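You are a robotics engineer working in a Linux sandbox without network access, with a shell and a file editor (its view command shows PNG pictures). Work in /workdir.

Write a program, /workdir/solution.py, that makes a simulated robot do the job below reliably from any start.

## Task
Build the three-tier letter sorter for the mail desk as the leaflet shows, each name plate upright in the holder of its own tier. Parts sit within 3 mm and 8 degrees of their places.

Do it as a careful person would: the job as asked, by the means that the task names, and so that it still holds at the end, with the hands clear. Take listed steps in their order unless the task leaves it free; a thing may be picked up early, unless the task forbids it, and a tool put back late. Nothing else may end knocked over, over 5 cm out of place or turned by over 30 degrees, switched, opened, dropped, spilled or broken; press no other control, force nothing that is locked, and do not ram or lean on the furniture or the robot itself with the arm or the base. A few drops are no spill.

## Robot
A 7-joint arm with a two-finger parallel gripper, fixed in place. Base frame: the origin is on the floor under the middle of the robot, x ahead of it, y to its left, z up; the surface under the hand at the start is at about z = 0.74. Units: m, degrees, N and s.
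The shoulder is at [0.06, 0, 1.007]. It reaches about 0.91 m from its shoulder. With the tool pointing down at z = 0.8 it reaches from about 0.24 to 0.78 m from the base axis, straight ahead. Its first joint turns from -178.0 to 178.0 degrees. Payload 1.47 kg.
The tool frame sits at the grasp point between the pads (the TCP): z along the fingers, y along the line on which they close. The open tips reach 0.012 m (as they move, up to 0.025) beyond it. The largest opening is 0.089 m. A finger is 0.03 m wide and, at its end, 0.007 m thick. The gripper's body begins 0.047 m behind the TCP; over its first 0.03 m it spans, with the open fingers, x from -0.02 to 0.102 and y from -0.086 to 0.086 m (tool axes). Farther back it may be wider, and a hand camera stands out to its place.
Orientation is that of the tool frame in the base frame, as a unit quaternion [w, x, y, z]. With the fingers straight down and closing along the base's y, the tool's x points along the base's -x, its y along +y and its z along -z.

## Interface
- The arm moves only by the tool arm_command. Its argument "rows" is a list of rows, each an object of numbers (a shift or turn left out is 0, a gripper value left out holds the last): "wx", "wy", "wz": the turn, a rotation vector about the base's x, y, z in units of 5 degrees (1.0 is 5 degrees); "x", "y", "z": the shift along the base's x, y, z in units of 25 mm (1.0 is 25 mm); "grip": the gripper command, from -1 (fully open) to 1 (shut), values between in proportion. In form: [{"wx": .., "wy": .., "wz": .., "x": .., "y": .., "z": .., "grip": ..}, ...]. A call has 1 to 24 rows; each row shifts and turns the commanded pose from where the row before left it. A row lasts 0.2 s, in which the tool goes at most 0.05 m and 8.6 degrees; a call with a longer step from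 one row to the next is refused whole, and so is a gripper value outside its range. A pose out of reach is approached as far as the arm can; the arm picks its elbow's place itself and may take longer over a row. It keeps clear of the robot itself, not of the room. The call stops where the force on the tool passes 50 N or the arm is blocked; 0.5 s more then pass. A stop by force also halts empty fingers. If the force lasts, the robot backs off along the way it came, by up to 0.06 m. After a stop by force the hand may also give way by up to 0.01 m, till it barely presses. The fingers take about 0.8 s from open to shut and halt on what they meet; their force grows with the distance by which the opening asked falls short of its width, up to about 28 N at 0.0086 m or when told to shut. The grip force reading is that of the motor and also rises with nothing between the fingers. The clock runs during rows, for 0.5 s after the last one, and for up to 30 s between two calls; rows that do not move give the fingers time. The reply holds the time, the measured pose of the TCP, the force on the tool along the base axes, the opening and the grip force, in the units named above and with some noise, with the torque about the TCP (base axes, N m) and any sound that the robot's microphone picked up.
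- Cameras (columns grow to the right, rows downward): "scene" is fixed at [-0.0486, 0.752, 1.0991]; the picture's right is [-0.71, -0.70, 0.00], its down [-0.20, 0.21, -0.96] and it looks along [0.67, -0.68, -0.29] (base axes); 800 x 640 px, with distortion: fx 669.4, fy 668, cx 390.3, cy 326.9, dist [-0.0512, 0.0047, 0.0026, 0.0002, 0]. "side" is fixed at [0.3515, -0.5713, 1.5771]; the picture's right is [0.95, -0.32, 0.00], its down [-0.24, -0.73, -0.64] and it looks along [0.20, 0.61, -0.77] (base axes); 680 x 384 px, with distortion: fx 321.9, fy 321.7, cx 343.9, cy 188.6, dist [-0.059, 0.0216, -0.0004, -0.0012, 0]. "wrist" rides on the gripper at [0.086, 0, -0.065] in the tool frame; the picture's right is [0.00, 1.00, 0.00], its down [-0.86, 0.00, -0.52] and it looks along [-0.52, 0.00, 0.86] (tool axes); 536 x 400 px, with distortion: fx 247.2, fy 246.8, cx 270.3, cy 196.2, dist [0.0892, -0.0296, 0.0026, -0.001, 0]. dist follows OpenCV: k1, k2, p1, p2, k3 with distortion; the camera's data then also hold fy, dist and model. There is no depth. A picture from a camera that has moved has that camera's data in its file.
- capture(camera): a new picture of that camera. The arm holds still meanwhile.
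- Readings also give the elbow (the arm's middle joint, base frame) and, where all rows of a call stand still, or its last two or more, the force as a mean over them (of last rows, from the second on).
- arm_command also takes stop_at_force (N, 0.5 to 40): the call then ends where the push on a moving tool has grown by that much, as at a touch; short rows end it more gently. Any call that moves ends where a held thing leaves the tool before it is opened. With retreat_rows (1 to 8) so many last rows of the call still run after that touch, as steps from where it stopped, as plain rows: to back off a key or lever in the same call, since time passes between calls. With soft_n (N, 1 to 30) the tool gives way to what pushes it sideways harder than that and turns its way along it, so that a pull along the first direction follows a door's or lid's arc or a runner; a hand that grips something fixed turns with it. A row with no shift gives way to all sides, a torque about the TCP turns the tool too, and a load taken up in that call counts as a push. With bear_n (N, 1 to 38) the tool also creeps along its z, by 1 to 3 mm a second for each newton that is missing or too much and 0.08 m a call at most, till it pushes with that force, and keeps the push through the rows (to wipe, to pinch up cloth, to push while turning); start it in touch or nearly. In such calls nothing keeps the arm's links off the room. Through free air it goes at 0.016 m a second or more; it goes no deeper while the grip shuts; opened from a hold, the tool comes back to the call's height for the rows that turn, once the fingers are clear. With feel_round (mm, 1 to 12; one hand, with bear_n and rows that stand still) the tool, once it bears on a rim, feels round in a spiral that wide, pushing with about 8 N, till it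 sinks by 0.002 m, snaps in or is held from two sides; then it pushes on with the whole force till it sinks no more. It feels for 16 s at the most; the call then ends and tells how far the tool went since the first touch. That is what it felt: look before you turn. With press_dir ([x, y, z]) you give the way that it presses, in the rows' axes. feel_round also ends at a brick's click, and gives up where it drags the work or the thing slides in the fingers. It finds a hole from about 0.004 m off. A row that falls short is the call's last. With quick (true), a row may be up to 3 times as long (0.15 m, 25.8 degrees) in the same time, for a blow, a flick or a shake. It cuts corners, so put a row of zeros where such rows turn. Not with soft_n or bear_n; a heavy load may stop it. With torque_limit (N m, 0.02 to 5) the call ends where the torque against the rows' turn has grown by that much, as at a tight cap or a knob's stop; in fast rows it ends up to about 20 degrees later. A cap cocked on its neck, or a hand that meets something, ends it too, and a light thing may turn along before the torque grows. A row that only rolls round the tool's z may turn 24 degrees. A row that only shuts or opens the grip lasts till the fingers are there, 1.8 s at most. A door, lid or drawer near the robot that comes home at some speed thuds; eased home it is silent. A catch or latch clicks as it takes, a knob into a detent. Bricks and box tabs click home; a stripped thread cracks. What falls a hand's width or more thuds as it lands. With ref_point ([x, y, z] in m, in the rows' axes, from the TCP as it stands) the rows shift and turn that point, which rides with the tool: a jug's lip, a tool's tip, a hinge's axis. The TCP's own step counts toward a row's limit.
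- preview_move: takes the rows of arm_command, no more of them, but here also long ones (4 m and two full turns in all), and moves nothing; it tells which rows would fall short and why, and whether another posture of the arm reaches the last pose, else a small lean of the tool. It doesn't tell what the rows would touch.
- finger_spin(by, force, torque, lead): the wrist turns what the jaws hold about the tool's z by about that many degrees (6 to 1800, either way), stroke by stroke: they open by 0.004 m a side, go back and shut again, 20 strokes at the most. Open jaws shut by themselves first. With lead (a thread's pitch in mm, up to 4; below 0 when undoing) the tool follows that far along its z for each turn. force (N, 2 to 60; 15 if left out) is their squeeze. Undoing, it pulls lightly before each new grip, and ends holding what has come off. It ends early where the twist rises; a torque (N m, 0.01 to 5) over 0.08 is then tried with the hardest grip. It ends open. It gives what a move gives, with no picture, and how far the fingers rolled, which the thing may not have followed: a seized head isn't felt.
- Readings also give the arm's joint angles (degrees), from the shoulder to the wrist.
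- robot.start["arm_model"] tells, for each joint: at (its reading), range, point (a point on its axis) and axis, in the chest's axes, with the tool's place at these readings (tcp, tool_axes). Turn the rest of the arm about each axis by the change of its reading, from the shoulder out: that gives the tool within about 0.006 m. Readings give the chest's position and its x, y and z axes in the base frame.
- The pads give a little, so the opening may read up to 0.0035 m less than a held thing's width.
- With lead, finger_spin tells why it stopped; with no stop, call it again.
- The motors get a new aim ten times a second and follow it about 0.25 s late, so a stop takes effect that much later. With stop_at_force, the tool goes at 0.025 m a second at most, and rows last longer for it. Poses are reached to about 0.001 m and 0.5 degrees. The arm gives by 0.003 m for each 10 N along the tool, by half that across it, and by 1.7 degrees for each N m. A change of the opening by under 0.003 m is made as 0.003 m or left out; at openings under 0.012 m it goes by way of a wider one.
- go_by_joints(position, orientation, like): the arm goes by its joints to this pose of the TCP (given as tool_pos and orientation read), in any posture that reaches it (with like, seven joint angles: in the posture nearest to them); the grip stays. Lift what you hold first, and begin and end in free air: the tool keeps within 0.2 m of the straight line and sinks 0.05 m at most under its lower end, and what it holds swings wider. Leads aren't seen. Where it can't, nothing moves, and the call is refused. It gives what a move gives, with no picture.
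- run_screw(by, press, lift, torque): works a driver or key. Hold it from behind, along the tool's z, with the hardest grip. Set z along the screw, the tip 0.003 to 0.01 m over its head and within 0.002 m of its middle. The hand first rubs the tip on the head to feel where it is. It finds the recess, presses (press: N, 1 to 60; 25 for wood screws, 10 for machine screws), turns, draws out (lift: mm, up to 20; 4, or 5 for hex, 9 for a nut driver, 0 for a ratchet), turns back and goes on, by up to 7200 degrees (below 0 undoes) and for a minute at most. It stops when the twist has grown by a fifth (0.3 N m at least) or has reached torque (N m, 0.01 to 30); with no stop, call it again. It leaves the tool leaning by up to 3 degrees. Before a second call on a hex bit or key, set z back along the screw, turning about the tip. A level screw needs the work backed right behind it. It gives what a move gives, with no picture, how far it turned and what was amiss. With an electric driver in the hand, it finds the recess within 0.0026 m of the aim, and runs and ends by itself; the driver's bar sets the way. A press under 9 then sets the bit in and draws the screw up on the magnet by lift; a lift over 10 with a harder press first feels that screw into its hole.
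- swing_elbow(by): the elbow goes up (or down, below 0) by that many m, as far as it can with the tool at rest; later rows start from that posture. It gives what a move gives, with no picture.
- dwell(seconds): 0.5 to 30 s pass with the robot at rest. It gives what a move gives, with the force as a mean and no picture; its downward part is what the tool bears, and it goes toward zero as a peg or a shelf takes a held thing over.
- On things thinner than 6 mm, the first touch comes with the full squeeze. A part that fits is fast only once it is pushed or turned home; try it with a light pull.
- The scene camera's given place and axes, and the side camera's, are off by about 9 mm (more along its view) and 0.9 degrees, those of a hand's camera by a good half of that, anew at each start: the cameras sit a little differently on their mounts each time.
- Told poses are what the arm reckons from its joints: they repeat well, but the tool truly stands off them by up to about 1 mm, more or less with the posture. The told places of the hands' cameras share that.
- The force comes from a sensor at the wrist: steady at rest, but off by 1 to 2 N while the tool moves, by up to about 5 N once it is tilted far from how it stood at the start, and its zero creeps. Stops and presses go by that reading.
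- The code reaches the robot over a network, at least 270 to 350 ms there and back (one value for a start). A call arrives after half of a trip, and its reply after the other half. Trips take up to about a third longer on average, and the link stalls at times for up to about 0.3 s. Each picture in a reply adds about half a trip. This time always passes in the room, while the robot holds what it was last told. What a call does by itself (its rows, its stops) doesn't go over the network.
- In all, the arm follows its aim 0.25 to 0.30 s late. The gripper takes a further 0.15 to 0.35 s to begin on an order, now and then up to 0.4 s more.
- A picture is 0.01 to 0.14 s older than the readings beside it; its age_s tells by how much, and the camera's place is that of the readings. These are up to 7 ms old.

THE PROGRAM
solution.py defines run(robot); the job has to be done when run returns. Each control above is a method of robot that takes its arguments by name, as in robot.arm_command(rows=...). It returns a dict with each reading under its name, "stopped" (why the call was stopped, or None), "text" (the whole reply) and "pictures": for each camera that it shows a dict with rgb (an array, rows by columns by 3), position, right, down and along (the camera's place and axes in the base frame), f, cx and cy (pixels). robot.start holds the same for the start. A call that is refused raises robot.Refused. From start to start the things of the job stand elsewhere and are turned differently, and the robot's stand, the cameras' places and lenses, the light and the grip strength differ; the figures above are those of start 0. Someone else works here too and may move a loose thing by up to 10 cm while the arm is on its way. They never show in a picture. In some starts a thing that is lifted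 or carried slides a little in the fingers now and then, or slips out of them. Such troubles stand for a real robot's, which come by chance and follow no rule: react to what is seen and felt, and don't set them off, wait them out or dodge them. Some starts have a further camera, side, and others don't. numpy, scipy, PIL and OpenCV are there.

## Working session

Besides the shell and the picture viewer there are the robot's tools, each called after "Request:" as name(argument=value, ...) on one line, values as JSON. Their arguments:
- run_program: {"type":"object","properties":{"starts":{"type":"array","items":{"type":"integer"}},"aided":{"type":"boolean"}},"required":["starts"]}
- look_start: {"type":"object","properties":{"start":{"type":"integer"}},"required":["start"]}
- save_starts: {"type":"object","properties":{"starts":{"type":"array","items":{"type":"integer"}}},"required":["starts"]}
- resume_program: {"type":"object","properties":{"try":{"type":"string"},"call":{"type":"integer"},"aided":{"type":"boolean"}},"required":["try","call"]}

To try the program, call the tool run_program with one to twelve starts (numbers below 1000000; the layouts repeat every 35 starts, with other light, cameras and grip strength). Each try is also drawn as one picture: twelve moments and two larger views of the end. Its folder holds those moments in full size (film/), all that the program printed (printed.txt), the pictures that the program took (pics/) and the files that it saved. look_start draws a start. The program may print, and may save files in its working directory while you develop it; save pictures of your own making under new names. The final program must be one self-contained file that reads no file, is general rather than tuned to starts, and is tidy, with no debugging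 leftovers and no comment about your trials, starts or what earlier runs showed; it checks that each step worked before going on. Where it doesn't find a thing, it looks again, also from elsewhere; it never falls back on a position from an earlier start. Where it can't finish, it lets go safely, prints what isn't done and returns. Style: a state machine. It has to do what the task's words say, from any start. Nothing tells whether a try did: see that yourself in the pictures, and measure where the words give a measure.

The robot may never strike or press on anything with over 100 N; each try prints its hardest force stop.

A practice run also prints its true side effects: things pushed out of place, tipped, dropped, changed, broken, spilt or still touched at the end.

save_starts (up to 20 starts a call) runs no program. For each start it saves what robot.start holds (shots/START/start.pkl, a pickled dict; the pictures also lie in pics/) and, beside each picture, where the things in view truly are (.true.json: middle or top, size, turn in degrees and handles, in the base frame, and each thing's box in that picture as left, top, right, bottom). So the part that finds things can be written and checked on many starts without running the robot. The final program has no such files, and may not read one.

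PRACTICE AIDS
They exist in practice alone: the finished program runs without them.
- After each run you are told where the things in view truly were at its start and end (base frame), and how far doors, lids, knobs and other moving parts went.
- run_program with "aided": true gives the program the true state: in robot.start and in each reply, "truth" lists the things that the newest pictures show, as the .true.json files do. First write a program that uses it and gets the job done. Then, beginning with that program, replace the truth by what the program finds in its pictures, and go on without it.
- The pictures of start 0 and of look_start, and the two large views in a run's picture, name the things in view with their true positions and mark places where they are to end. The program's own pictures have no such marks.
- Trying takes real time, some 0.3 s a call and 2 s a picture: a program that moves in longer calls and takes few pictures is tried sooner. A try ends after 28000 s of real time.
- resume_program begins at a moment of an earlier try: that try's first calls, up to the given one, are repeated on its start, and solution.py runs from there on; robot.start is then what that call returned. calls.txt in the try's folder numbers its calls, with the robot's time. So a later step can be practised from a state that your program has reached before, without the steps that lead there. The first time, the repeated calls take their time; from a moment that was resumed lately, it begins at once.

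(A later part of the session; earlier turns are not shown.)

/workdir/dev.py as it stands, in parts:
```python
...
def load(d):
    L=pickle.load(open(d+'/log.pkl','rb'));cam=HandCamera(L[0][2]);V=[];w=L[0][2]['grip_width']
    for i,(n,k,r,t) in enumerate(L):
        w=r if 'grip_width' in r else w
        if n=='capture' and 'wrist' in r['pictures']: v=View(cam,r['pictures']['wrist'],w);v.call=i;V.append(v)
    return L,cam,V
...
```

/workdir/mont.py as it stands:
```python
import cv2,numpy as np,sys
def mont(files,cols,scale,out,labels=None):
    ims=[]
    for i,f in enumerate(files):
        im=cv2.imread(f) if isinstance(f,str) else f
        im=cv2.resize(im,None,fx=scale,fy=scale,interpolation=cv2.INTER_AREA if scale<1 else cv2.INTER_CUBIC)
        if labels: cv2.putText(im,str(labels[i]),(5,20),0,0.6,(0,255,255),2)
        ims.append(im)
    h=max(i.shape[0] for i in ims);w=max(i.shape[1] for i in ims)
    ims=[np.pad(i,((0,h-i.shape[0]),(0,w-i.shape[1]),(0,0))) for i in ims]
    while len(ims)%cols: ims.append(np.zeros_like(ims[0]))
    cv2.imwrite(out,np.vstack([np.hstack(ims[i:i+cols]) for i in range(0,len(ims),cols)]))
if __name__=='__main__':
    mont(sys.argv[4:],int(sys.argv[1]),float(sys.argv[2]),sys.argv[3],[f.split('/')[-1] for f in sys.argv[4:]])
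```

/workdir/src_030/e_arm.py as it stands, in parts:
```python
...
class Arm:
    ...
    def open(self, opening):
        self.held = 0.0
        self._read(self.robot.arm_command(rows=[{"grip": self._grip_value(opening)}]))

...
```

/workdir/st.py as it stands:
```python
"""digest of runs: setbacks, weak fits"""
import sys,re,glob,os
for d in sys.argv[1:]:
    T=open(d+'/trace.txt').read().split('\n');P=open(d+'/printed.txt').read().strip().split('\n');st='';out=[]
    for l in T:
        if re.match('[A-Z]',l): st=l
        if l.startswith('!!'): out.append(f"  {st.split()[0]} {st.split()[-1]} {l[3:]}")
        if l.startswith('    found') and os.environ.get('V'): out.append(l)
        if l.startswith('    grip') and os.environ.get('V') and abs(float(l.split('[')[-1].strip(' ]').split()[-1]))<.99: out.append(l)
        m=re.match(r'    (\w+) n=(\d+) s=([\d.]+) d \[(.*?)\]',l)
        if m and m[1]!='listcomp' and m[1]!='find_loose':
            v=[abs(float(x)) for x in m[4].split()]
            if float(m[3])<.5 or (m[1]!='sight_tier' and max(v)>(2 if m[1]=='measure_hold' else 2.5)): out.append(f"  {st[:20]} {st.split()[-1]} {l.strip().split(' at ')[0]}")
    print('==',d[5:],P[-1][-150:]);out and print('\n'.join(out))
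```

```bash
cd /workdir; cat tr.py; cat t8.py; cat t10.py; cat dump.py; V=1 python st.py runs/031_start70 runs/031_start112 | cut -c1-150
```

```text
"""tr.py RUN from to [name]: trace between calls, with the truth of things whose name holds `name`"""
import sys,re,pickle,glob,numpy as np
d=glob.glob('runs/'+sys.argv[1]+'*')[0];a,b=map(int,sys.argv[2:4]);L=pickle.load(open(d+'/log.pkl','rb'));n=0;last={}
for l in open(d+'/trace.txt').read().split('\n'):
    m=re.match(r'  #(\d+)',l)
    if m: n=int(m[1])
    if a<=n<=b:
        if re.match('[A-Z]',l): l=l.split()[0]
        l=re.sub(r' +',' ',l).replace('arm_c','').replace('stopped in row','row').replace('the push on the tool grew by','')
        print(l[:int(sys.argv[5]) if len(sys.argv)>5 else 118])
        if m and len(sys.argv)>4:
            for t in L[n][2].get('truth',[]):
                if any(k in t['name'] for k in sys.argv[4].split(',')):
                    v=(t['name'],tuple(t['centre']),t.get('yaw'),t.get('tilt'))
                    if v not in last: last[v]=1;print('      T',*v)
from fp import *
d=sys.argv[1];ims=[]
for i,(ns,V,part,centre,scatter,room,others,seats,r,T) in enumerate(searches('runs/'+d)):
    if i in map(int,sys.argv[2:]):
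        print(ns,centre,{(t['name'],tuple(t['centre']),t['yaw'],t['tilt']) for t in T if part.name.split()[-1] in t['name'] and np.linalg.norm(t['centre'][:2]-centre[:2])<.2})
        ims+=[draw(v,[] if r is None else [(part.kind.shape,r)],1) for v in V]
mont(ims,3,1,'v/a.png')
"""present finder on stored searches"""
from fp import *
import time
for d in sys.argv[1:]:
  d,*sel=d.split(':');dd=glob.glob('runs/'+d+'*')[0]
  for i,(ns,V,part,centre,scatter,room,others,seats,r,T) in enumerate(searches(dd)):
    if sel and not eval(sel[0]): continue
    t0=time.time();room=room.plus_boards(V);p=rp._find_loose(V,part,centre,scatter,room,others,seats) if 0 else G['_find_loose'](V,part,centre,scatter,room,others,seats)
    key=part.name.split();C=[t for t in T if all(k in t['name'] for k in key)]
    C=[t for t in C if not any(o.kind is part.kind and np.linalg.norm(o.pose[:2,3]-t['centre'][:2])<.005 for o in others)]
    mid=(part.kind.shape.hull.max(0)+part.kind.shape.hull.min(0))/2
    if part.kind is RISERS: C=[t for t in C if not(t['tilt']<2 and min(abs(t['centre'][2]-z) for z in (.8,.88))<.0025 and not any(np.linalg.norm(s[:3,3]-t['centre'])<.01 for s in seats))]
    def err(p):
        if p is None: return '-'
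        if not C: return 'FALSE?'
        t=min(C,key=lambda t:np.linalg.norm(apply(p,mid)-t['centre']));return f"{np.linalg.norm(apply(p,mid)-t['centre'])*1e3:.0f}mm {np.degrees(np.arccos(p[2,2])):.0f}/{t['tilt']}"
    near=min([np.linalg.norm((t['centre']-centre)[:2]) for t in C]+[9])
    if p is not None or r is not None or near<.1: print(d,i,part.name,f'dist {near*1e3:.0f} old',err(r),'new',err(p),f'{time.time()-t0:.0f}s',flush=True)
"""dump.py RUN...: replays with the run's own code and stores the inputs of every find_loose call"""
import sys,pickle,os
from rp import *
import rp
G=replay.__globals__
def plain(p): return (p.name,p.pose,p.home,p.placed,'stored' if p.shape is p.kind.stored else 'shape' if p.shape is p.kind.shape else dict(p.shape.__dict__))
for d in sys.argv[1:]:
    out=[];inner=G['_find_loose']
    def rec(views,part,centre,scatter,room,others,seats):
        r=inner(views,part,centre,scatter,room,others,seats)
        log=G['_ROBOT'][0].log;ns=[i for i,l in enumerate(log) if l[0]=='capture'][-len(views):]
        out.append((ns,views[0].camera.error,plain(part),centre,scatter,room.heights,[plain(o) for o in others],seats,r));return r
    G['_find_loose']=rec;replay(d);G['_find_loose']=inner
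    pickle.dump(out,open(d+'/searches.pkl','wb'));print(d,len(out))
== 031_start70 The letter sorter is built.
  LOST 73] the riser has slipped out of the fingers
    found ('[563.6 458.2 755.4]', '[-0.7  0.7  0. ]', -46)
    grip riser ready False w 0.015 cost 109 113 lean 0 part [563.6 458.2 755.4] [-0.7  0.7  0. ]
  SET_DOWN 88] the riser has to be taken afresh
    found ('[617.   50.5 751.6]', '[-0.9  0.5  0. ]', -31)
    grip riser ready True w 0.015 cost 0 10 lean 52 part [617.   50.5 751.6] [-0.9  0.5  0. ]
  PROBE 150] the riser did not go in as expected
  AIM riser onto the b 154] measure_hold n=68 s=0.67 d [-4.7  0.3  7.6  0.  -0.8  0. ]
  AIM riser onto the b 154] refit n=287 s=0.77 d [-0.9  3.5 -1.  -0.   0.1  0.4]
  PROBE 168] the riser did not go in as expected
  AIM riser onto the b 172] measure_hold n=71 s=0.58 d [-6.6  0.  11.1  0.1 -0.4  0. ]
  PROBE 183] the riser did not go in as expected
  PROBE 198] the riser did not go in as expected
  SET_DOWN 202] the riser has to be taken afresh
    found ('[589.3  78.7 751.5]', '[0. 1. 0.]', -91)
    grip riser ready True w 0.015 cost 0 6 lean 52 part [589.3  78.7 751.5] [0. 1. 0.]
  LOST 370] the hoop has slipped out of the fingers
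    found None
    found ('[517.7   8.5 891.9]', '[ 0.1 -0.   1. ]', 134)
  AIM hoop onto the wh 390] measure_hold n=70 s=0.61 d [ 0.  -1.5  0.2 -2.9  0.   0.3]
  AIM hoop onto the wh 390] refit n=248 s=0.46 d [-5.  -5.9  0.4  0.   0.4  0.9]
  AIM hoop onto the wh 411] refit n=272 s=0.69 d [ 5.3  6.2 -0.2  0.1 -0.  -0.9]
== 031_start112 ue tier; riser onto the blue tier; white tier onto the blue tier; green plate onto the white tier; hoop onto the white tier; hoop onto
  LOST 33] the red plate has slipped out of the fingers
    found None
    found None
    found None
    found None
    found None
    found None
    found None
    found None
    found ('[706.  464.1 774.3]', '[-0.6 -0.1  0.8]', -166)
    grip red plate ready False w 0.003 cost 151 155 lean 25 part [706.  464.1 774.3] [-0.6 -0.1  0.8]
  SET_DOWN 106] the red plate has to be taken afresh
    found None
    found None
    found ('[509.4  68.6 772.2]', '[-0.6  0.3  0.7]', 162)
    grip red plate ready False w 0.003 cost 105 105 lean 0 part [509.4  68.6 772.2] [-0.6  0.3  0.7]
  SET_DOWN 139] the red plate has to be taken afresh
    found ('[587.1  77.1 776.4]', '[0.5 0.4 0.8]', 42)
    grip red plate ready False w 0.003 cost 112 113 lean 0 part [587.1  77.1 776.4] [0.5 0.4 0.8]
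  GRASP 152] the fingers did not get hold of the red plate
    found None
    found ('[543.3  61.  774.7]', '[ 0.8 -0.5 -0.3]', -21)
    grip red plate ready False w 0.03 cost 118 119 lean 20 part [543.3  61.  774.7] [ 0.8 -0.5 -0.3]
  GRASP 171] the fingers did not get hold of the red plate
    found None
    found None
    found None
    found ('[553.6 132.6 776.9]', '[0.3 0.1 0.9]', 175)
  INSPECT red plate on 205] refit n=90 s=0.42 d [-5.5  5.  -0.   0.7 -0.3  2. ]
    grip red plate ready True w 0.003 cost 0 2 lean 21 part [553.6 132.6 776.9] [0.3 0.1 0.9]
  GRASP 207] the fingers did not get hold of the red plate
    found ('[552.6 133.2 774.7]', '[-0.1  0.1 -1. ]', -6)
  GRASP 218] the fingers did not get hold of the red plate
    found None
    found ('[525.2  48.4 757.7]', '[-0.4  0.8  0.4]', 165)
    grip red plate ready False w 0.06 cost 130 143 lean 20 part [525.2  48.4 757.7] [-0.4  0.8  0.4]
  GRASP 239] the fingers did not get hold of the red plate
  SEARCH red plate ont 243] follow_stack n=1177 s=0.64 d [ 6.5  1.6 -0.1  0.   0.   0.4]
    found ('[574.7  63.1 769.2]', '[-0.1  0.2  1. ]', 42)
  INSPECT red plate on 249] refit n=90 s=0.26 d [-4.  -2.   0.4  0.1 -0.4 -0.9]
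  GRASP 251] the fingers did not get hold of the red plate
    found None
    found None
    found None
    found ('[643.5 116.4 776.3]', '[0.2 0.7 0.7]', 62)
    grip red plate ready False w 0.003 cost 105 108 lean 0 part [643.5 116.4 776.3] [0.2 0.7 0.7]
  GRASP 285] the fingers did not get hold of the red plate
    found None
    found None
    found ('[671.6 149.8 753.7]', '[-0.4  0.  -0.9]', -128)
    grip red plate ready False w 0.003 cost 161 738 lean 31 part [671.6 149.8 753.7] [-0.4  0.  -0.9]
  GRASP 319] the fingers did not get hold of the red plate
    found None
    found ('[653.6 121.1 741.4]', '[-0.7  0.7 -0. ]', 97)
    grip red plate ready False w 0.03 cost 118 265 lean 0 part [653.6 121.1 741.4] [-0.7  0.7 -0. ]
  GRASP 338] the fingers did not get hold of the red plate
    found ('[655.7 126.3 741.4]', '[-0.7  0.7  0. ]', -149)
    grip red plate ready False w 0.03 cost 156 246 lean 25 part [655.7 126.3 741.4] [-0.7  0.7  0. ]
  GRASP 349] the fingers did not get hold of the red plate
    found None
    found None
    found ('[654.  128.8 757.8]', '[-0.2  0.2 -1. ]', -139)
  GRASP 383] the fingers did not get hold of the red plate
    found ('[663.1 153.  750.5]', '[-0.2  0.1 -1. ]', -133)
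  GRASP 395] the fingers did not get hold of the red plate
```

```bash
cd /workdir; cat fp.py; (nohup sh -c 'python dump.py runs/031_start70 runs/031_start48 runs/031_start112' > v/1.txt 2>&1 &); (nohup sh -c 'python dump.py runs/031_start121 runs/031_start130 runs/031_start99' > v/2.txt 2>&1 &); python tr.py 031_start70 368 410 hoop,white | cut -c1-130; python tr.py 031_start112 28 48 red
```

```text
"""scores of true and false finds"""
from dr import *
G=find_loose.__globals__
def part_of(t):
    n,pose,home,placed,s=t;k=KINDS[n.split()[-1]]
    if isinstance(s,dict): sh=Shape(4);sh.__dict__.update(s)
    else: sh=getattr(k,s)
    return Part(n,pose,sh,home,placed)
def searches(d):
    L=pickle.load(open(d+'/log.pkl','rb'));cam=HandCamera(L[0][2])
    for ns,err,part,centre,scatter,h,others,seats,r in pickle.load(open(d+'/searches.pkl','rb')):
        cam.error=err;V=[View(cam,L[n][2]['pictures']['wrist'],L[n-1][2]) for n in ns]
        yield ns,V,part_of(part),centre,scatter,Room(h),[part_of(o) for o in others],seats,r,[t for n in ns for t in L[n][2].get('truth',[])]
def cands(V,part,centre,scatter,room,others):
    kind=part.kind;known=[(o.shape,o.pose) for o in others];screens=[(o.shape,o.pose) for o in others if o.kind is TIERS];out=[]
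    E=[widen(v.strange_edges(known),1.2) for v in V]
    for pose in [x.pose for x in likely_poses(V,part,centre,scatter,room,known)]:
        r=fit(V,kind.shape if lean_of(pose)<25 else kind.fallen,pose,spread(3,3,3,5,5,5),screens)
        if r.count>100 and has_colour(V,part,r.pose):
            hull=np.vstack([o.hull for o in others if len(o.hull)])
            near=np.linalg.norm(apply(r.pose,kind.face)[:,None]-hull,axis=2).min(1)
            per=[fit([v],kind.shape if lean_of(pose)<25 else kind.fallen,r.pose,spread(.01,.01,.01,.01,.01,.01),screens,reaches=(1.1,)).support for v in V]
            out.append((r.support,r.count,agreement(V,E,part,pose[None],room)[0],near.min()*1e3,min(per),r.pose))
    return sorted(out,key=lambda o:-o[0])
def fmt(o): return f"s{o[0]:.2f} n{o[1]} a{o[2]:.2f} near{o[3]:.0f} worst{o[4]:.2f}"
if __name__=='__main__':
  if sys.argv[1]=='true':
    for tag,name,P,V,parts,t in samples():
        if name!='riser': continue
        C=cands(V,Part(name,P,RISER,P),P[:3,3],.08,Room().plus(*(p.hull for p in parts)),parts)
        print(tag,*[('T ' if np.linalg.norm(o[5][:3,3]-t['centre'])<.006 else 'F ')+fmt(o) for o in C[:1]])
  else:
    for d in sys.argv[1:]:
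      for ns,V,part,centre,scatter,room,others,seats,r,T in searches(d):
        C=cands(V,Part('riser',shift(*centre[:2],.786),RISER,None),centre,.08,room,others)
        if C and C[0][0]>.4: print(ns[0],fmt(C[0]),(C[0][5][:3,3]*1e3).round(),min((round(np.linalg.norm(C[0][5][:3,3]-t['centre'])*1e3),t['name']) for t in T))
 #368  1 t 982.8 [ 407.7 -169.6 821. ] F [-0.7, 0.0, 0.8] w 7.8 j3 0.6 
      T carrying hoop (0.408, 0.31, 0.781) 0.0 0
      T white letter tier (0.585, 0.066, 0.92) -92.0 0
      T carrying hoop (0.408, -0.17, 0.781) 0.0 0
 #369  4 t 984.5 [ 407.6 -169.6 846.1] F [-0.6, 0.0, 0.0] w 7.8 j3 0.4 
      T carrying hoop (0.408, -0.17, 0.807) 0.0 0
AIM
 #370  20 t 990.1 [ 535.5 37.8 1030.9] F [-0.9, -0.1, 0.6] w 0.0 j3 12.9 stopped: the held thing left the tool (made u
      T carrying hoop (0.515, 0.003, 0.916) 48.0 3
LOST
 #371  1 t 991.6 [ 535.5 37.8 1030.8] F [-1.0, -0.3, 0.5] w 30.0 j3 12.9 
 #372  4 t 993.3 [ 535.3 37.5 1081.3] F [-0.7, -0.3, 0.3] w 30.0 j3 12.8 
!! the hoop has slipped out of the fingers
SEARCH
 #373  16 t 998.3 [ 533.1 22.4 1068. ] F [-0.9, -0.1, 0.5] w 88.4 j3 15.3 
 #374 capture
 #375  20 t 1003.9 [ 549.3 40.9 1068.1] F [-0.7, 0.0, 0.4] w 88.4 j3 7.6 
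 #376 capture
 #377  20 t 1009.5 [ 528.5 50.4 1067.9] F [-0.9, 0.1, 0.7] w 88.4 j3 0.6 
 #378 capture
 follow_stack n=1275 s=0.72 d [-0. 0.2 -0.3 0. 0. -0.1] at [589.9 65.8 900.1] -2.1
 found None
 #379  24 t 1027.0 [ 558.6 -10. 1058.4] F [-0.8, 0.3, 0.2] w 88.4 j3 -0.4 
 #380  6 t 1029.2 [ 562.2 -17.4 1057.4] F [-1.0, 0.0, 0.6] w 88.4 j3 -2.0 
 #381 capture
 #382  17 t 1034.3 [ 590.9 64.1 1057. ] F [-0.8, 0.3, 0.4] w 88.4 j3 13.3 
 #383 capture
 #384  11 t 1038.0 [ 549.8 97.4 1057.1] F [-0.8, -0.4, 0.4] w 88.4 j3 18.6 
 #385 capture
 follow_stack n=1297 s=0.76 d [-0. -0.1 -0. 0. 0. 0. ] at [589.9 65.7 900.1] -2.1
 found ('[517.7 8.5 891.9]', '[ 0.1 -0. 1. ]', 134)
INSPECT
 #386  21 t 1055.8 [ 519.5 7.3 1012.8] F [-1.1, 0.0, 0.7] w 29.6 j3 13.1 
 #387 capture
 refit n=86 s=0.60 d [-0.6 0.4 0. -0.1 -0.1 -0.1] at [517.9 7.8 891.9] 134.2
GRASP
 grip hoop ready True w 0.008 cost 2 6 lean 6 part [517.9 7.8 891.9] [ 0.1 -0. 1. ]
 #388  9 t 1059.4 [520.4 6.7 963.4] F [-0.3, -0.1, 2.0] w 29.6 j3 13.0 
 #389  1 t 1061.1 [520. 6.6 963.7] F [-1.9, -0.7, 1.8] w 7.8 j3 13.0 
      T white letter tier (0.588, 0.066, 0.921) -93.0 0
      T carrying hoop (0.517, 0.005, 0.916) 44.0 8
 #390  4 t 1062.9 [520.1 7. 987.9] F [-1.0, -0.1, 0.2] w 7.8 j3 12.8 
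      T white letter tier (0.59, 0.066, 0.928) -93.0 4
      T carrying hoop (0.517, 0.006, 0.941) 44.0 7
AIM
 #391  12 t 1066.4 [ 591. 129.7 1033.2] F [-1.0, 0.0, 0.2] w 7.8 j3 18.5 
      T carrying hoop (0.593, 0.126, 0.986) 87.0 10
 #392 capture
 measure_hold n=70 s=0.61 d [ 0. -1.5 0.2 -2.9 0. 0.3] at [593.4 127.7 961.3] 177.0
 refit n=248 s=0.46 d [-5. -5.9 0.4 0. 0.4 0.9] at [584.7 60. 900.5] -1.2
INSERT
 goal hoop 0.98593 -0.00659 0.16701 0.58494 -0.01477 -0.99875 0.0478 0.15255 0.16648 -0.04959 -0.9848 0.9964 0.0 0.0 0
 #393  4 t 1068.7 [ 585.4 152.1 1028.1] F [-0.6, -0.4, 0.4] w 7.8 j3 19.4 
      T white letter tier (0.591, 0.067, 0.928) -93.0 5
      T carrying hoop (0.586, 0.151, 0.981) 89.0 7
 #394  11 t 1071.8 [ 585.6 152.4 1017.7] F [-0.3, -0.2, 6.1] w 7.8 j3 19.3 
      T white letter tier (0.588, 0.067, 0.929) -93.0 5
      T carrying hoop (0.584, 0.151, 0.973) 90.0 5
 #395  24 t 1077.5 [ 587.3 153.1 1017.1] F [-1.4, 0.3, 13.5] w 7.8 j3 19.3 
      T white letter tier (0.589, 0.067, 0.928) -93.0 5
      T carrying hoop (0.586, 0.152, 0.972) 90.0 5
 #396  13 t 1081.0 [ 587.1 154.3 1016.6] F [-0.7, 0.8, 17.7] w 7.8 j3 19.3 
      T carrying hoop (0.586, 0.152, 0.972) 90.0 7
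 #397  2 t 1082.3 [ 584.3 152.7 1016.4] F [0.5, 0.5, 10.0] w 7.8 j3 19.2 
      T white letter tier (0.586, 0.066, 0.929) -93.0 5
      T carrying hoop (0.583, 0.151, 0.973) 90.0 6
 #398  24 t 1088.0 [ 585.3 152.2 1016.2] F [-0.5, 0.5, 17.7] w 7.8 j3 19.1 
      T white letter tier (0.587, 0.066, 0.928) -93.0 5
      T carrying hoop (0.584, 0.151, 0.972) 89.0 5
 #399  9 t 1090.7 [ 583.2 152.6 1006.1] F [-1.6, 0.4, 10.1] w 7.8 j3 19.1 
      T carrying hoop (0.584, 0.15, 0.964) 89.0 10
 #400  14 t 1092.3 [ 582.6 152.3 1006.2] F [-0.8, 0.6, 1.7] w 7.8 j3 19.1 row 4: the force on the tool changed by as m
      T white letter tier (0.585, 0.065, 0.92) -92.0 0
      T carrying hoop (0.583, 0.149, 0.964) 89.0 10
 #401  1 t 1093.4 [ 582.1 150.7 1007.7] F [-0.8, 0.2, 0.0] w 7.8 j3 19.0 
      T carrying hoop (0.582, 0.148, 0.966) 89.0 9
 #402  12 t 1096.7 [ 582.5 151. 1005. ] F [-0.9, -0.6, 0.4] w 7.8 j3 19.0 
      T carrying hoop (0.583, 0.148, 0.963) 88.0 10
 #403  13 t 1099.6 [583.2 151.9 997.4] F [-1.3, 0.0, 1.4] w 7.8 j3 18.9 row 10: the force on the tool changed by as mu
      T carrying hoop (0.581, 0.147, 0.956) 89.0 12
RELEASE
 #404  1 t 1101.3 [582.4 151.4 997.5] F [-1.1, 0.3, 0.7] w 30.0 j3 18.9 
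      T carrying hoop (0.58, 0.098, 0.91) -86.0 95
 #405  4 t 1103.0 [ 582.3 149.4 1048. ] F [-1.0, 0.1, 0.7] w 30.0 j3 18.7 
      T carrying hoop (0.58, 0.098, 0.91) -85.0 95
VERIFY
 #406 capture
 verify n=91 s=0.59 d [ 0.3 1.1 -0.5 1. -1. -0.9] at [587.2 155. 923.9] -2.1
TICK_OFF
CHOOSE
INSPECT
 #407  18 t 1108.1 [406.8 310. 870.3] F [-0.9, 0.1, 0.4] w 30.0 j3 31.8 
 #408 capture
 refit n=155 s=0.79 d [ 0.3 0.4 -0.3 0. 0. 0.1] at [407.2 309.8 749.6] -90.0
GRASP
 grip hoop ready True w 0.008 cost 0 1 lean 0 part [407.2 309.8 749.6] [-0. -0. 1.]
 #409  9 t 1111.7 [407.7 309.8 820.7] F [-0.8, 0.2, 0.4] w 30.0 j3 30.0 
 #410  1 t 1113.4 [407.8 309.9 820.9] F [-0.8, 0.2, 0.5] w 7.8 j3 30.0 
      T carrying hoop (0.408, 0.31, 0.782) 0.0 0
 #28  6 t 84.2 [357. 477.3 839.7] F [0.3, -0.1, 0.3] w 19.6 j3 25.1 
      T red name plate (0.358, 0.478, 0.763) -90.0 0
 #29 capture
 refit n=59 s=0.86 d [-0.2 -0. -0.3 0. -0. -0.1] at [357.8 477.4 762.6] 89.8
GRASP
 grip red plate ready True w 0.003 cost 0 1 lean 0 part [357.8 477.4 762.6] [ 0. -0. 1.]
 #30  9 t 87.5 [357.7 476.6 789. ] F [0.0, -0.1, 0.5] w 19.6 j3 23.2 
 #31  1 t 88.9 [357.7 476.5 789.9] F [-0.1, -0.4, 0.6] w 2.8 j3 23.3 
 #32  4 t 90.6 [357.8 476.7 814.6] F [0.1, -0.2, 0.0] w 2.8 j3 24.3 
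      T red name plate (0.358, 0.478, 0.788) -90.0 0
AIM
 #33  18 t 94.2 [363.2 409.4 877.6] F [0.4, 0.2, 0.4] w 0.0 j3 27.4 stopped: the held thing left the tool (made up)
      T red name plate (0.348, 1.151, 0.001) 52.0 90
LOST
 #34  1 t 95.8 [363.2 409.4 877.6] F [0.4, 0.0, 0.4] w 20.0 j3 27.4 
 #35  4 t 97.5 [363.4 409.4 927.8] F [0.2, -0.3, 0.3] w 20.0 j3 28.3 
!! the red plate has slipped out of the fingers
SEARCH
 #36  24 t 104.2 [371.9 398.4 975.6] F [0.2, -0.1, 0.3] w 88.8 j3 20.3 
 #37  2 t 105.4 [372. 398.2 975.6] F [0.4, 0.0, 0.2] w 88.8 j3 20.3 
 #38 capture
 #39  20 t 110.9 [370.6 422.6 977. ] F [0.2, -0.2, 0.3] w 88.8 j3 23.5 
 #40 capture
 #41  20 t 116.3 [350.5 414.2 977.5] F [0.2, -0.1, 0.0] w 88.8 j3 26.9 
 #42 capture
 find_loose n=249 s=0.73 d [-1. -0.4 0.4 0.4 0.9 -0.1] at [358.2 476.6 763.3] 89.8
 found None
 #43  24 t 132.7 [414.7 396.4 966.2] F [0.3, -0.2, 0.5] w 88.8 j3 14.8 
 #44  6 t 134.7 [422.9 393.3 964. ] F [0.3, 0.1, 0.2] w 88.8 j3 12.6 
 #45 capture
 #46  17 t 139.5 [380. 470.3 965.7] F [0.5, -0.4, 0.3] w 88.8 j3 25.6 
 #47 capture
 #48  11 t 143.0 [329.2 461.1 965.7] F [0.2, -0.1, 0.0] w 88.8 j3 34.3 
```

```bash
cd /workdir; V=1 python st.py runs/031_start121 runs/031_start130 runs/031_start48 | cut -c1-130 | awk '!/did not get hold/' | uniq -c | cut -c6-
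```

```text
 1 == 031_start121 ue tier; riser onto the blue tier; white tier onto the blue tier; green plate onto the white tier; hoop onto the w
 1   LOST 86] the riser has slipped out of the fingers
 1     found ('[542.   56.3 751.3]', '[ 0.4 -0.9  0. ]', -66)
 1     grip riser ready True w 0.015 cost 0 48 lean 52 part [542.   56.3 751.3] [ 0.4 -0.9  0. ]
 1   LOST 117] the riser has slipped out of the fingers
 1     found None
 1     found ('[535.5 409.7 774. ]', '[ 0.7 -0.2  0.7]', 74)
 1     grip riser ready False w 0.07200000000000001 cost 149 159 lean 44 part [535.5 409.7 774. ] [ 0.7 -0.2  0.7]
 1     found None
 1     found ('[545.3 427.5 755.1]', '[1.  0.1 0. ]', -175)
 1     grip riser ready False w 0.07200000000000001 cost 118 124 lean 0 part [545.3 427.5 755.1] [1.  0.1 0. ]
 1     found ('[495.2 453.8 755.2]', '[-1. -0.  0.]', -174)
 1     grip riser ready False w 0.015 cost 109 139 lean 0 part [495.2 453.8 755.2] [-1. -0.  0.]
 1   SET_DOWN 174] the riser has to be taken afresh
 1     found ('[504.4  84.1 751.2]', '[0.9 0.5 0. ]', -151)
 1     grip riser ready True w 0.015 cost 0 16 lean 52 part [504.4  84.1 751.2] [0.9 0.5 0. ]
 1   LOST 258] the riser has slipped out of the fingers
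 2     found None
 1     found ('[532.4 122.6 846.7]', '[0.  0.8 0.6]', 178)
 1     grip riser ready False w 0.015 cost 104 106 lean 0 part [532.4 122.6 846.7] [0.  0.8 0.6]
 1   SET_DOWN 284] the riser has to be taken afresh
 1     found ('[451.4  52.7 831.2]', '[-0.9 -0.5  0. ]', -150)
 1     grip riser ready True w 0.015 cost 0 25 lean 52 part [451.4  52.7 831.2] [-0.9 -0.5  0. ]
 1   LOST 329] the riser has slipped out of the fingers
 1     found ('[ 571.6 -242.   759.3]', '[1.  0.2 0. ]', -170)
 1     grip riser ready False w 0.015 cost 148 428 lean 25 part [ 571.6 -242.   759.3] [1.  0.2 0. ]
 1     found ('[ 571.2 -242.8  759.3]', '[1.  0.2 0. ]', -171)
 1     grip riser ready False w 0.015 cost 148 473 lean 25 part [ 571.2 -242.8  759.3] [1.  0.2 0. ]
 1     found ('[ 572.  -245.2  759.3]', '[-1.  -0.1  0. ]', -173)
 1     grip riser ready False w 0.015 cost 148 427 lean 25 part [ 572.  -245.2  759.3] [-1.  -0.1  0. ]
 1     found ('[ 571.4 -242.7  759.3]', '[1.  0.2 0. ]', -169)
 1     grip riser ready False w 0.015 cost 148 623 lean 25 part [ 571.4 -242.7  759.3] [1.  0.2 0. ]
 1     found ('[ 571.2 -242.9  759.3]', '[1.  0.2 0. ]', -169)
 1     grip riser ready False w 0.015 cost 148 693 lean 25 part [ 571.2 -242.9  759.3] [1.  0.2 0. ]
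 1     found ('[ 571.4 -242.8  759.1]', '[1.  0.2 0. ]', -171)
 1     grip riser ready False w 0.015 cost 148 776 lean 25 part [ 571.4 -242.8  759.1] [1.  0.2 0. ]
 1     found ('[ 571.8 -242.7  759.3]', '[1.  0.2 0. ]', -171)
 1     grip riser ready False w 0.015 cost 148 855 lean 25 part [ 571.8 -242.7  759.3] [1.  0.2 0. ]
 1     found ('[ 571.8 -243.   759.3]', '[1.  0.2 0. ]', -171)
 1     grip riser ready False w 0.015 cost 119 922 lean 0 part [ 571.8 -243.   759.3] [1.  0.2 0. ]
 1     found ('[ 571.9 -242.9  759.2]', '[1.  0.2 0. ]', -169)
 1     grip riser ready False w 0.015 cost 148 924 lean 25 part [ 571.9 -242.9  759.2] [1.  0.2 0. ]
 1     found ('[ 573.  -245.3  759.3]', '[-1.  -0.1  0. ]', -173)
 1     grip riser ready False w 0.07200000000000001 cost 157 536 lean 25 part [ 573.  -245.3  759.3] [-1.  -0.1  0. ]
 1     found ('[ 572.2 -243.4  759.1]', '[1.  0.2 0. ]', -170)
 1     grip riser ready False w 0.015 cost 148 976 lean 25 part [ 572.2 -243.4  759.1] [1.  0.2 0. ]
 1     found ('[ 572.3 -243.6  759.3]', '[1.  0.2 0. ]', -169)
 1     grip riser ready False w 0.015 cost 119 1025 lean 0 part [ 572.3 -243.6  759.3] [1.  0.2 0. ]
 1     found ('[ 572.5 -243.7  759.3]', '[-1.  -0.2  0. ]', -169)
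 1     grip riser ready False w 0.015 cost 148 1075 lean 25 part [ 572.5 -243.7  759.3] [-1.  -0.2  0. ]
 1     found ('[ 572.7 -243.4  759.3]', '[1.  0.2 0. ]', -170)
 1     grip riser ready False w 0.07200000000000001 cost 157 1122 lean 25 part [ 572.7 -243.4  759.3] [1.  0.2 0. ]
 1 == 031_start130 ot done: riser onto the blue tier; white tier onto the blue tier; green plate onto the white tier; hoop onto the w
 1   LOST 77] the riser has slipped out of the fingers
 1     found ('[534.2  -6.5 773.3]', '[-0.1 -0.6  0.8]', -6)
 1     grip riser ready False w 0.015 cost 119 122 lean 0 part [534.2  -6.5 773.3] [-0.1 -0.6  0.8]
 1   SET_DOWN 89] the riser has to be taken afresh
 1     found ('[447.2  80.6 751.4]', '[ 0.9 -0.5  0. ]', -29)
 1     grip riser ready True w 0.015 cost 0 6 lean 52 part [447.2  80.6 751.4] [ 0.9 -0.5  0. ]
 1   LOST 181] the riser has slipped out of the fingers
 1     found ('[389.3  41.2 831.5]', '[-0.4  0.9  0. ]', -68)
 1     grip riser ready True w 0.015 cost 0 80 lean 52 part [389.3  41.2 831.5] [-0.4  0.9  0. ]
 1     found ('[388.3  40.8 831. ]', '[-0.4  0.9  0. ]', -68)
 1     grip riser ready False w 0.015 cost 109 126 lean 1 part [388.3  40.8 831. ] [-0.4  0.9  0. ]
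 1   SET_DOWN 210] the riser has to be taken afresh
 1     found ('[446.8  82.3 831.3]', '[ 0.9 -0.5  0. ]', -29)
 1     grip riser ready True w 0.015 cost 0 5 lean 52 part [446.8  82.3 831.3] [ 0.9 -0.5  0. ]
 1   LOST 247] the riser has slipped out of the fingers
 1     found None
 1     found ('[ 520.9 -272.5  779.3]', '[-0.4  0.3  0.8]', -128)
 1     grip riser ready False w 0.015 cost 148 219 lean 25 part [ 520.9 -272.5  779.3] [-0.4  0.3  0.8]
 1     found None
 1     found ('[ 522.1 -273.2  780.1]', '[-0.4  0.3  0.9]', -125)
 1     grip riser ready False w 0.015 cost 148 230 lean 25 part [ 522.1 -273.2  780.1] [-0.4  0.3  0.9]
 1     found ('[ 519.2 -272.3  779.4]', '[-0.5  0.4  0.8]', -127)
 1     grip riser ready False w 0.015 cost 148 390 lean 25 part [ 519.2 -272.3  779.4] [-0.5  0.4  0.8]
 1     found None
 1     found ('[ 519.1 -273.1  778.8]', '[-0.4  0.3  0.8]', -126)
 1     grip riser ready False w 0.015 cost 148 350 lean 25 part [ 519.1 -273.1  778.8] [-0.4  0.3  0.8]
 1     found None
 1     found ('[ 518.5 -269.9  777.7]', '[-0.5  0.4  0.8]', -130)
 1     grip riser ready False w 0.015 cost 148 327 lean 25 part [ 518.5 -269.9  777.7] [-0.5  0.4  0.8]
 1     found None
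 1     found ('[ 520.  -270.6  778.2]', '[-0.5  0.4  0.8]', -128)
 1     grip riser ready False w 0.015 cost 148 385 lean 25 part [ 520.  -270.6  778.2] [-0.5  0.4  0.8]
 1     found None
 1     found ('[ 520.4 -270.5  778.1]', '[-0.5  0.4  0.8]', -128)
 1     grip riser ready False w 0.015 cost 119 483 lean 0 part [ 520.4 -270.5  778.1] [-0.5  0.4  0.8]
 1     found None
 1     found ('[ 519.3 -270.6  777.6]', '[-0.4  0.3  0.8]', -128)
 1     grip riser ready False w 0.015 cost 148 487 lean 25 part [ 519.3 -270.6  777.6] [-0.4  0.3  0.8]
 1     found None
 1     found ('[ 520.9 -270.5  778.2]', '[-0.5  0.4  0.8]', -128)
 1     grip riser ready False w 0.015 cost 143 509 lean 25 part [ 520.9 -270.5  778.2] [-0.5  0.4  0.8]
14     found None
 1   SEARCH 407] the riser was not found again
 1   CHOOSE 557] no riser is known
 1   AIM riser onto the b 47] measure_hold n=77 s=0.77 d [ 0.  -0.1  8.1 -0.1  0.4 -0. ]
 1   AIM riser onto the b 63] measure_hold n=69 s=0.74 d [-1.  -0.1  4.9 -0.2  0.3 -0. ]
 1   LOST 221] the green plate has slipped out of the fingers
 1     found ('[ 313.6 -132.9  749.2]', '[-0.6 -0.8 -0. ]', 4)
 1     grip green plate ready False w 0.03 cost 108 113 lean 0 part [ 313.6 -132.9  749.2] [-0.6 -0.8 -0. ]
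 1   LOST 238] the green plate has slipped out of the fingers
 1     found ('[321.9 187.4 905.3]', '[ 0.8 -0.5 -0. ]', 36)
 1     grip green plate ready True w 0.06 cost 0 8 lean 52 part [321.9 187.4 905.3] [ 0.8 -0.5 -0. ]
 1   LOST 285] the hoop has slipped out of the fingers
 1     found ('[258.6 -70.1 750. ]', '[0. 0. 1.]', 90)
 1   LOST 301] the hoop has slipped out of the fingers
 1     found ('[327.  176.4 913.8]', '[-0.1 -1.  -0.1]', -6)
 1     grip hoop ready False w 0.008 cost 127 677 lean 0 part [327.  176.4 913.8] [-0.1 -1.  -0.1]
 1     found ('[325.4 175.  908.1]', '[-0.1 -1.  -0. ]', -52)
 1     grip hoop ready False w 0.008 cost 156 1535 lean 25 part [325.4 175.  908.1] [-0.1 -1.  -0. ]
 1     found ('[326.  176.3 913.3]', '[-0.1 -1.  -0.1]', -7)
 1     grip hoop ready False w 0.008 cost 127 682 lean 0 part [326.  176.3 913.3] [-0.1 -1.  -0.1]
 1     found None
 1     found ('[326.9 176.1 913.2]', '[-0.1 -1.  -0.1]', -6)
 1     grip hoop ready False w 0.008 cost 156 747 lean 25 part [326.9 176.1 913.2] [-0.1 -1.  -0.1]
 1     found ('[325.9 176.2 913.4]', '[-0.1 -1.  -0.1]', -7)
 1     grip hoop ready False w 0.008 cost 156 761 lean 25 part [325.9 176.2 913.4] [-0.1 -1.  -0.1]
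 1     found ('[326.2 176.  913.3]', '[-0.1 -1.  -0.1]', -7)
 1     grip hoop ready False w 0.008 cost 117 825 lean 0 part [326.2 176.  913.3] [-0.1 -1.  -0.1]
 1     found ('[326.2 176.4 913.7]', '[-0.1 -1.  -0.1]', -7)
 1     grip hoop ready False w 0.008 cost 127 809 lean 0 part [326.2 176.4 913.7] [-0.1 -1.  -0.1]
 1     found ('[326.  176.2 913.3]', '[-0.1 -1.  -0.1]', -7)
 1     grip hoop ready False w 0.008 cost 127 831 lean 0 part [326.  176.2 913.3] [-0.1 -1.  -0.1]
 1     found ('[326.1 176.1 913.4]', '[-0.1 -1.  -0.1]', -7)
 1     grip hoop ready False w 0.008 cost 117 870 lean 0 part [326.1 176.1 913.4] [-0.1 -1.  -0.1]
 1     found ('[326.1 176.1 913.3]', '[-0.1 -1.  -0.1]', -7)
 1     grip hoop ready False w 0.008 cost 156 890 lean 25 part [326.1 176.1 913.3] [-0.1 -1.  -0.1]
 1     found ('[326.3 176.  913.5]', '[-0.1 -1.  -0.1]', -7)
 1     grip hoop ready False w 0.008 cost 156 902 lean 25 part [326.3 176.  913.5] [-0.1 -1.  -0.1]
 1     found ('[326.2 176.1 913.3]', '[-0.1 -1.  -0.1]', -7)
 1     grip hoop ready False w 0.008 cost 156 916 lean 25 part [326.2 176.1 913.3] [-0.1 -1.  -0.1]
 1     found ('[326.3 176.1 913.5]', '[-0.1 -1.  -0.1]', -7)
 1     grip hoop ready False w 0.008 cost 127 952 lean 0 part [326.3 176.1 913.5] [-0.1 -1.  -0.1]
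```

```bash
cd /workdir; sleep 420; cat v/1.txt v/2.txt; python tr.py 031_start121 338 354 zzz 100; python tr.py 031_start130 262 272 riser 100 | grep -v "0.786\|0.8) \|0.88) "; python tr.py 031_start48 311 316 hoop 100
```

```text
 #338  24 t 982.2 [ 543.4 -189.8 874.9] F [-0.6, 0.5, -0.1] w 27.4 j3 -20.7 
 #339  17 t 986.5 [ 556.4 -245.6 830.5] F [-1.3, 1.4, -0.4] w 27.4 j3 -33.0 
GRASP
 grip riser ready False w 0.015 cost 148 428 lean 25 part [ 571.6 -242. 759.3] [1. 0.2 0. ]
 #340  24 t 988.5 [ 556.5 -245.4 811.7] F [-1.4, 1.3, -0.1] w 27.4 j3 -32.5 row 6: the force on the 
 #341  1 t 989.6 [ 556.4 -245.6 811.6] F [-1.2, 1.3, -0.3] w 27.4 j3 -32.5 
 #342  4 t 991.2 [ 556.3 -245.7 861.6] F [-0.9, 1.6, -0.2] w 27.4 j3 -33.8 
!! the fingers did not get hold of the riser
SEARCH
 #343  9 t 994.9 [ 562.4 -251.8 922.9] F [-1.0, 0.9, -0.5] w 88.9 j3 -31.0 
 #344 capture
 #345  20 t 1000.3 [ 584.5 -247.3 922.7] F [-0.6, 0.5, -0.5] w 88.9 j3 -13.2 
 #346 capture
 #347  20 t 1005.7 [ 572.3 -228.1 922.4] F [-0.3, 0.1, -0.9] w 88.9 j3 3.3 
 #348 capture
 found ('[ 571.2 -242.8 759.3]', '[1. 0.2 0. ]', -171)
INSPECT
 #349  24 t 1020.6 [ 559.9 -239.9 865.2] F [-1.2, 0.8, -0.3] w 26.6 j3 -26.1 
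 #350  17 t 1024.8 [ 553.7 -246.2 832.3] F [-1.3, 1.3, -0.1] w 26.6 j3 -37.0 
GRASP
 grip riser ready False w 0.015 cost 148 473 lean 25 part [ 571.2 -242.8 759.3] [1. 0.2 0. ]
 #351  24 t 1027.1 [ 555.3 -246.8 807.8] F [-1.6, 1.4, -0.3] w 26.6 j3 -36.2 row 7: the force on the
 #352  1 t 1028.1 [ 555.4 -245.7 808.1] F [-1.3, 1.4, -0.4] w 26.6 j3 -36.2 
 #353  4 t 1029.7 [ 555.6 -246.7 857.9] F [-1.5, 1.4, -0.6] w 26.6 j3 -37.6 
!! the fingers did not get hold of the riser
SEARCH
 #354  12 t 1033.0 [ 490. -213.4 1130.2] F [-0.2, 0.3, -0.5] w 26.6 j3 -43.4 
 #262 capture
      T tier riser (0.52, -0.272, 0.779) -66.0 35
 found ('[ 520.9 -272.5 779.3]', '[-0.4 0.3 0.8]', -128)
INSPECT
 #263  16 t 731.2 [ 512.5 -264.9 859.4] F [-0.8, -0.4, 0.1] w 27.4 j3 -18.1 
GRASP
 grip riser ready False w 0.015 cost 148 219 lean 25 part [ 520.9 -272.5 779.3] [-0.4 0.3 0.8]
 #264  9 t 734.3 [ 512.5 -265.4 815.3] F [-0.9, 0.0, 0.4] w 27.4 j3 -17.6 row 9: the force on the to
 #265  1 t 735.3 [ 512.6 -265.6 815.6] F [-0.8, -0.2, 0.2] w 27.4 j3 -17.6 
 #266  4 t 736.9 [ 512.2 -265.9 865.7] F [-0.8, -0.3, 0.0] w 27.4 j3 -18.0 
!! the fingers did not get hold of the riser
SEARCH
 #267  19 t 742.6 [ 508.8 -280.8 943.9] F [-0.7, -0.2, 0.0] w 88.4 j3 -37.3 
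 #268 capture
 #269  10 t 746.0 [ 467.1 -254.7 1129.6] F [-0.9, -0.2, 0.1] w 88.4 j3 -38.1 
 #270 go_by 0 t 749.1 [ 473. -244.6 1130.4] F [-0.6, -0.1, 0.1] w 88.4 j3 -11.2 
 #271  10 t 751.9 [ 532.2 -280.6 942.8] F [-0.7, -0.1, 0.1] w 88.4 j3 -11.4 
 #272 capture
 #311  24 t 830.5 [280.8 121.9 952.7] F [-0.2, 1.4, 0.8] w 20.5 j3 -27.3 row 8: the force on the too
      T carrying hoop (0.354, 0.083, 0.956) -87.0 1
      T carrying hoop (0.323, 0.145, 0.91) -96.0 95
 #312  1 t 831.6 [280.7 121.9 952.7] F [-0.2, 1.4, 0.6] w 20.5 j3 -27.3 
 #313  4 t 833.3 [ 280.8 121.6 1002.7] F [-0.4, 1.6, -0.1] w 20.5 j3 -24.2 
      T carrying hoop (0.354, 0.083, 0.955) -87.0 0
!! the fingers did not get hold of the hoop
SEARCH
 #314  24 t 839.2 [ 313.1 146.9 1044.5] F [-0.8, 1.6, 0.1] w 88.4 j3 8.5 
 #315  16 t 843.2 [ 331.1 161.2 1068. ] F [-0.4, 1.8, 0.2] w 88.4 j3 35.8 
 #316 capture
```

```bash
cd /workdir; rm -f v/a.png; python - <<'E'
import pickle,glob,cv2,numpy as np
from mont import mont
ims=[];lab=[]
for d,ns in (('031_start121',(344,346,348)),('031_start130',(258,260,262)),('031_start48',(316,318,320))):
    L=pickle.load(open('runs/'+d+'/log.pkl','rb'))
    caps=[i for i,l in enumerate(L) if l[0]=='capture' and i>=ns[0]-1][:3]
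    for n in caps: ims.append(np.ascontiguousarray(L[n][2]['pictures']['wrist']['rgb'][40:340,70:470,::-1]));lab.append(f'{d[-3:]} {n}')
mont(ims,3,1.2,'v/a.png',lab)
E
cat v/1.txt v/2.txt
```

```text
(no output)
```

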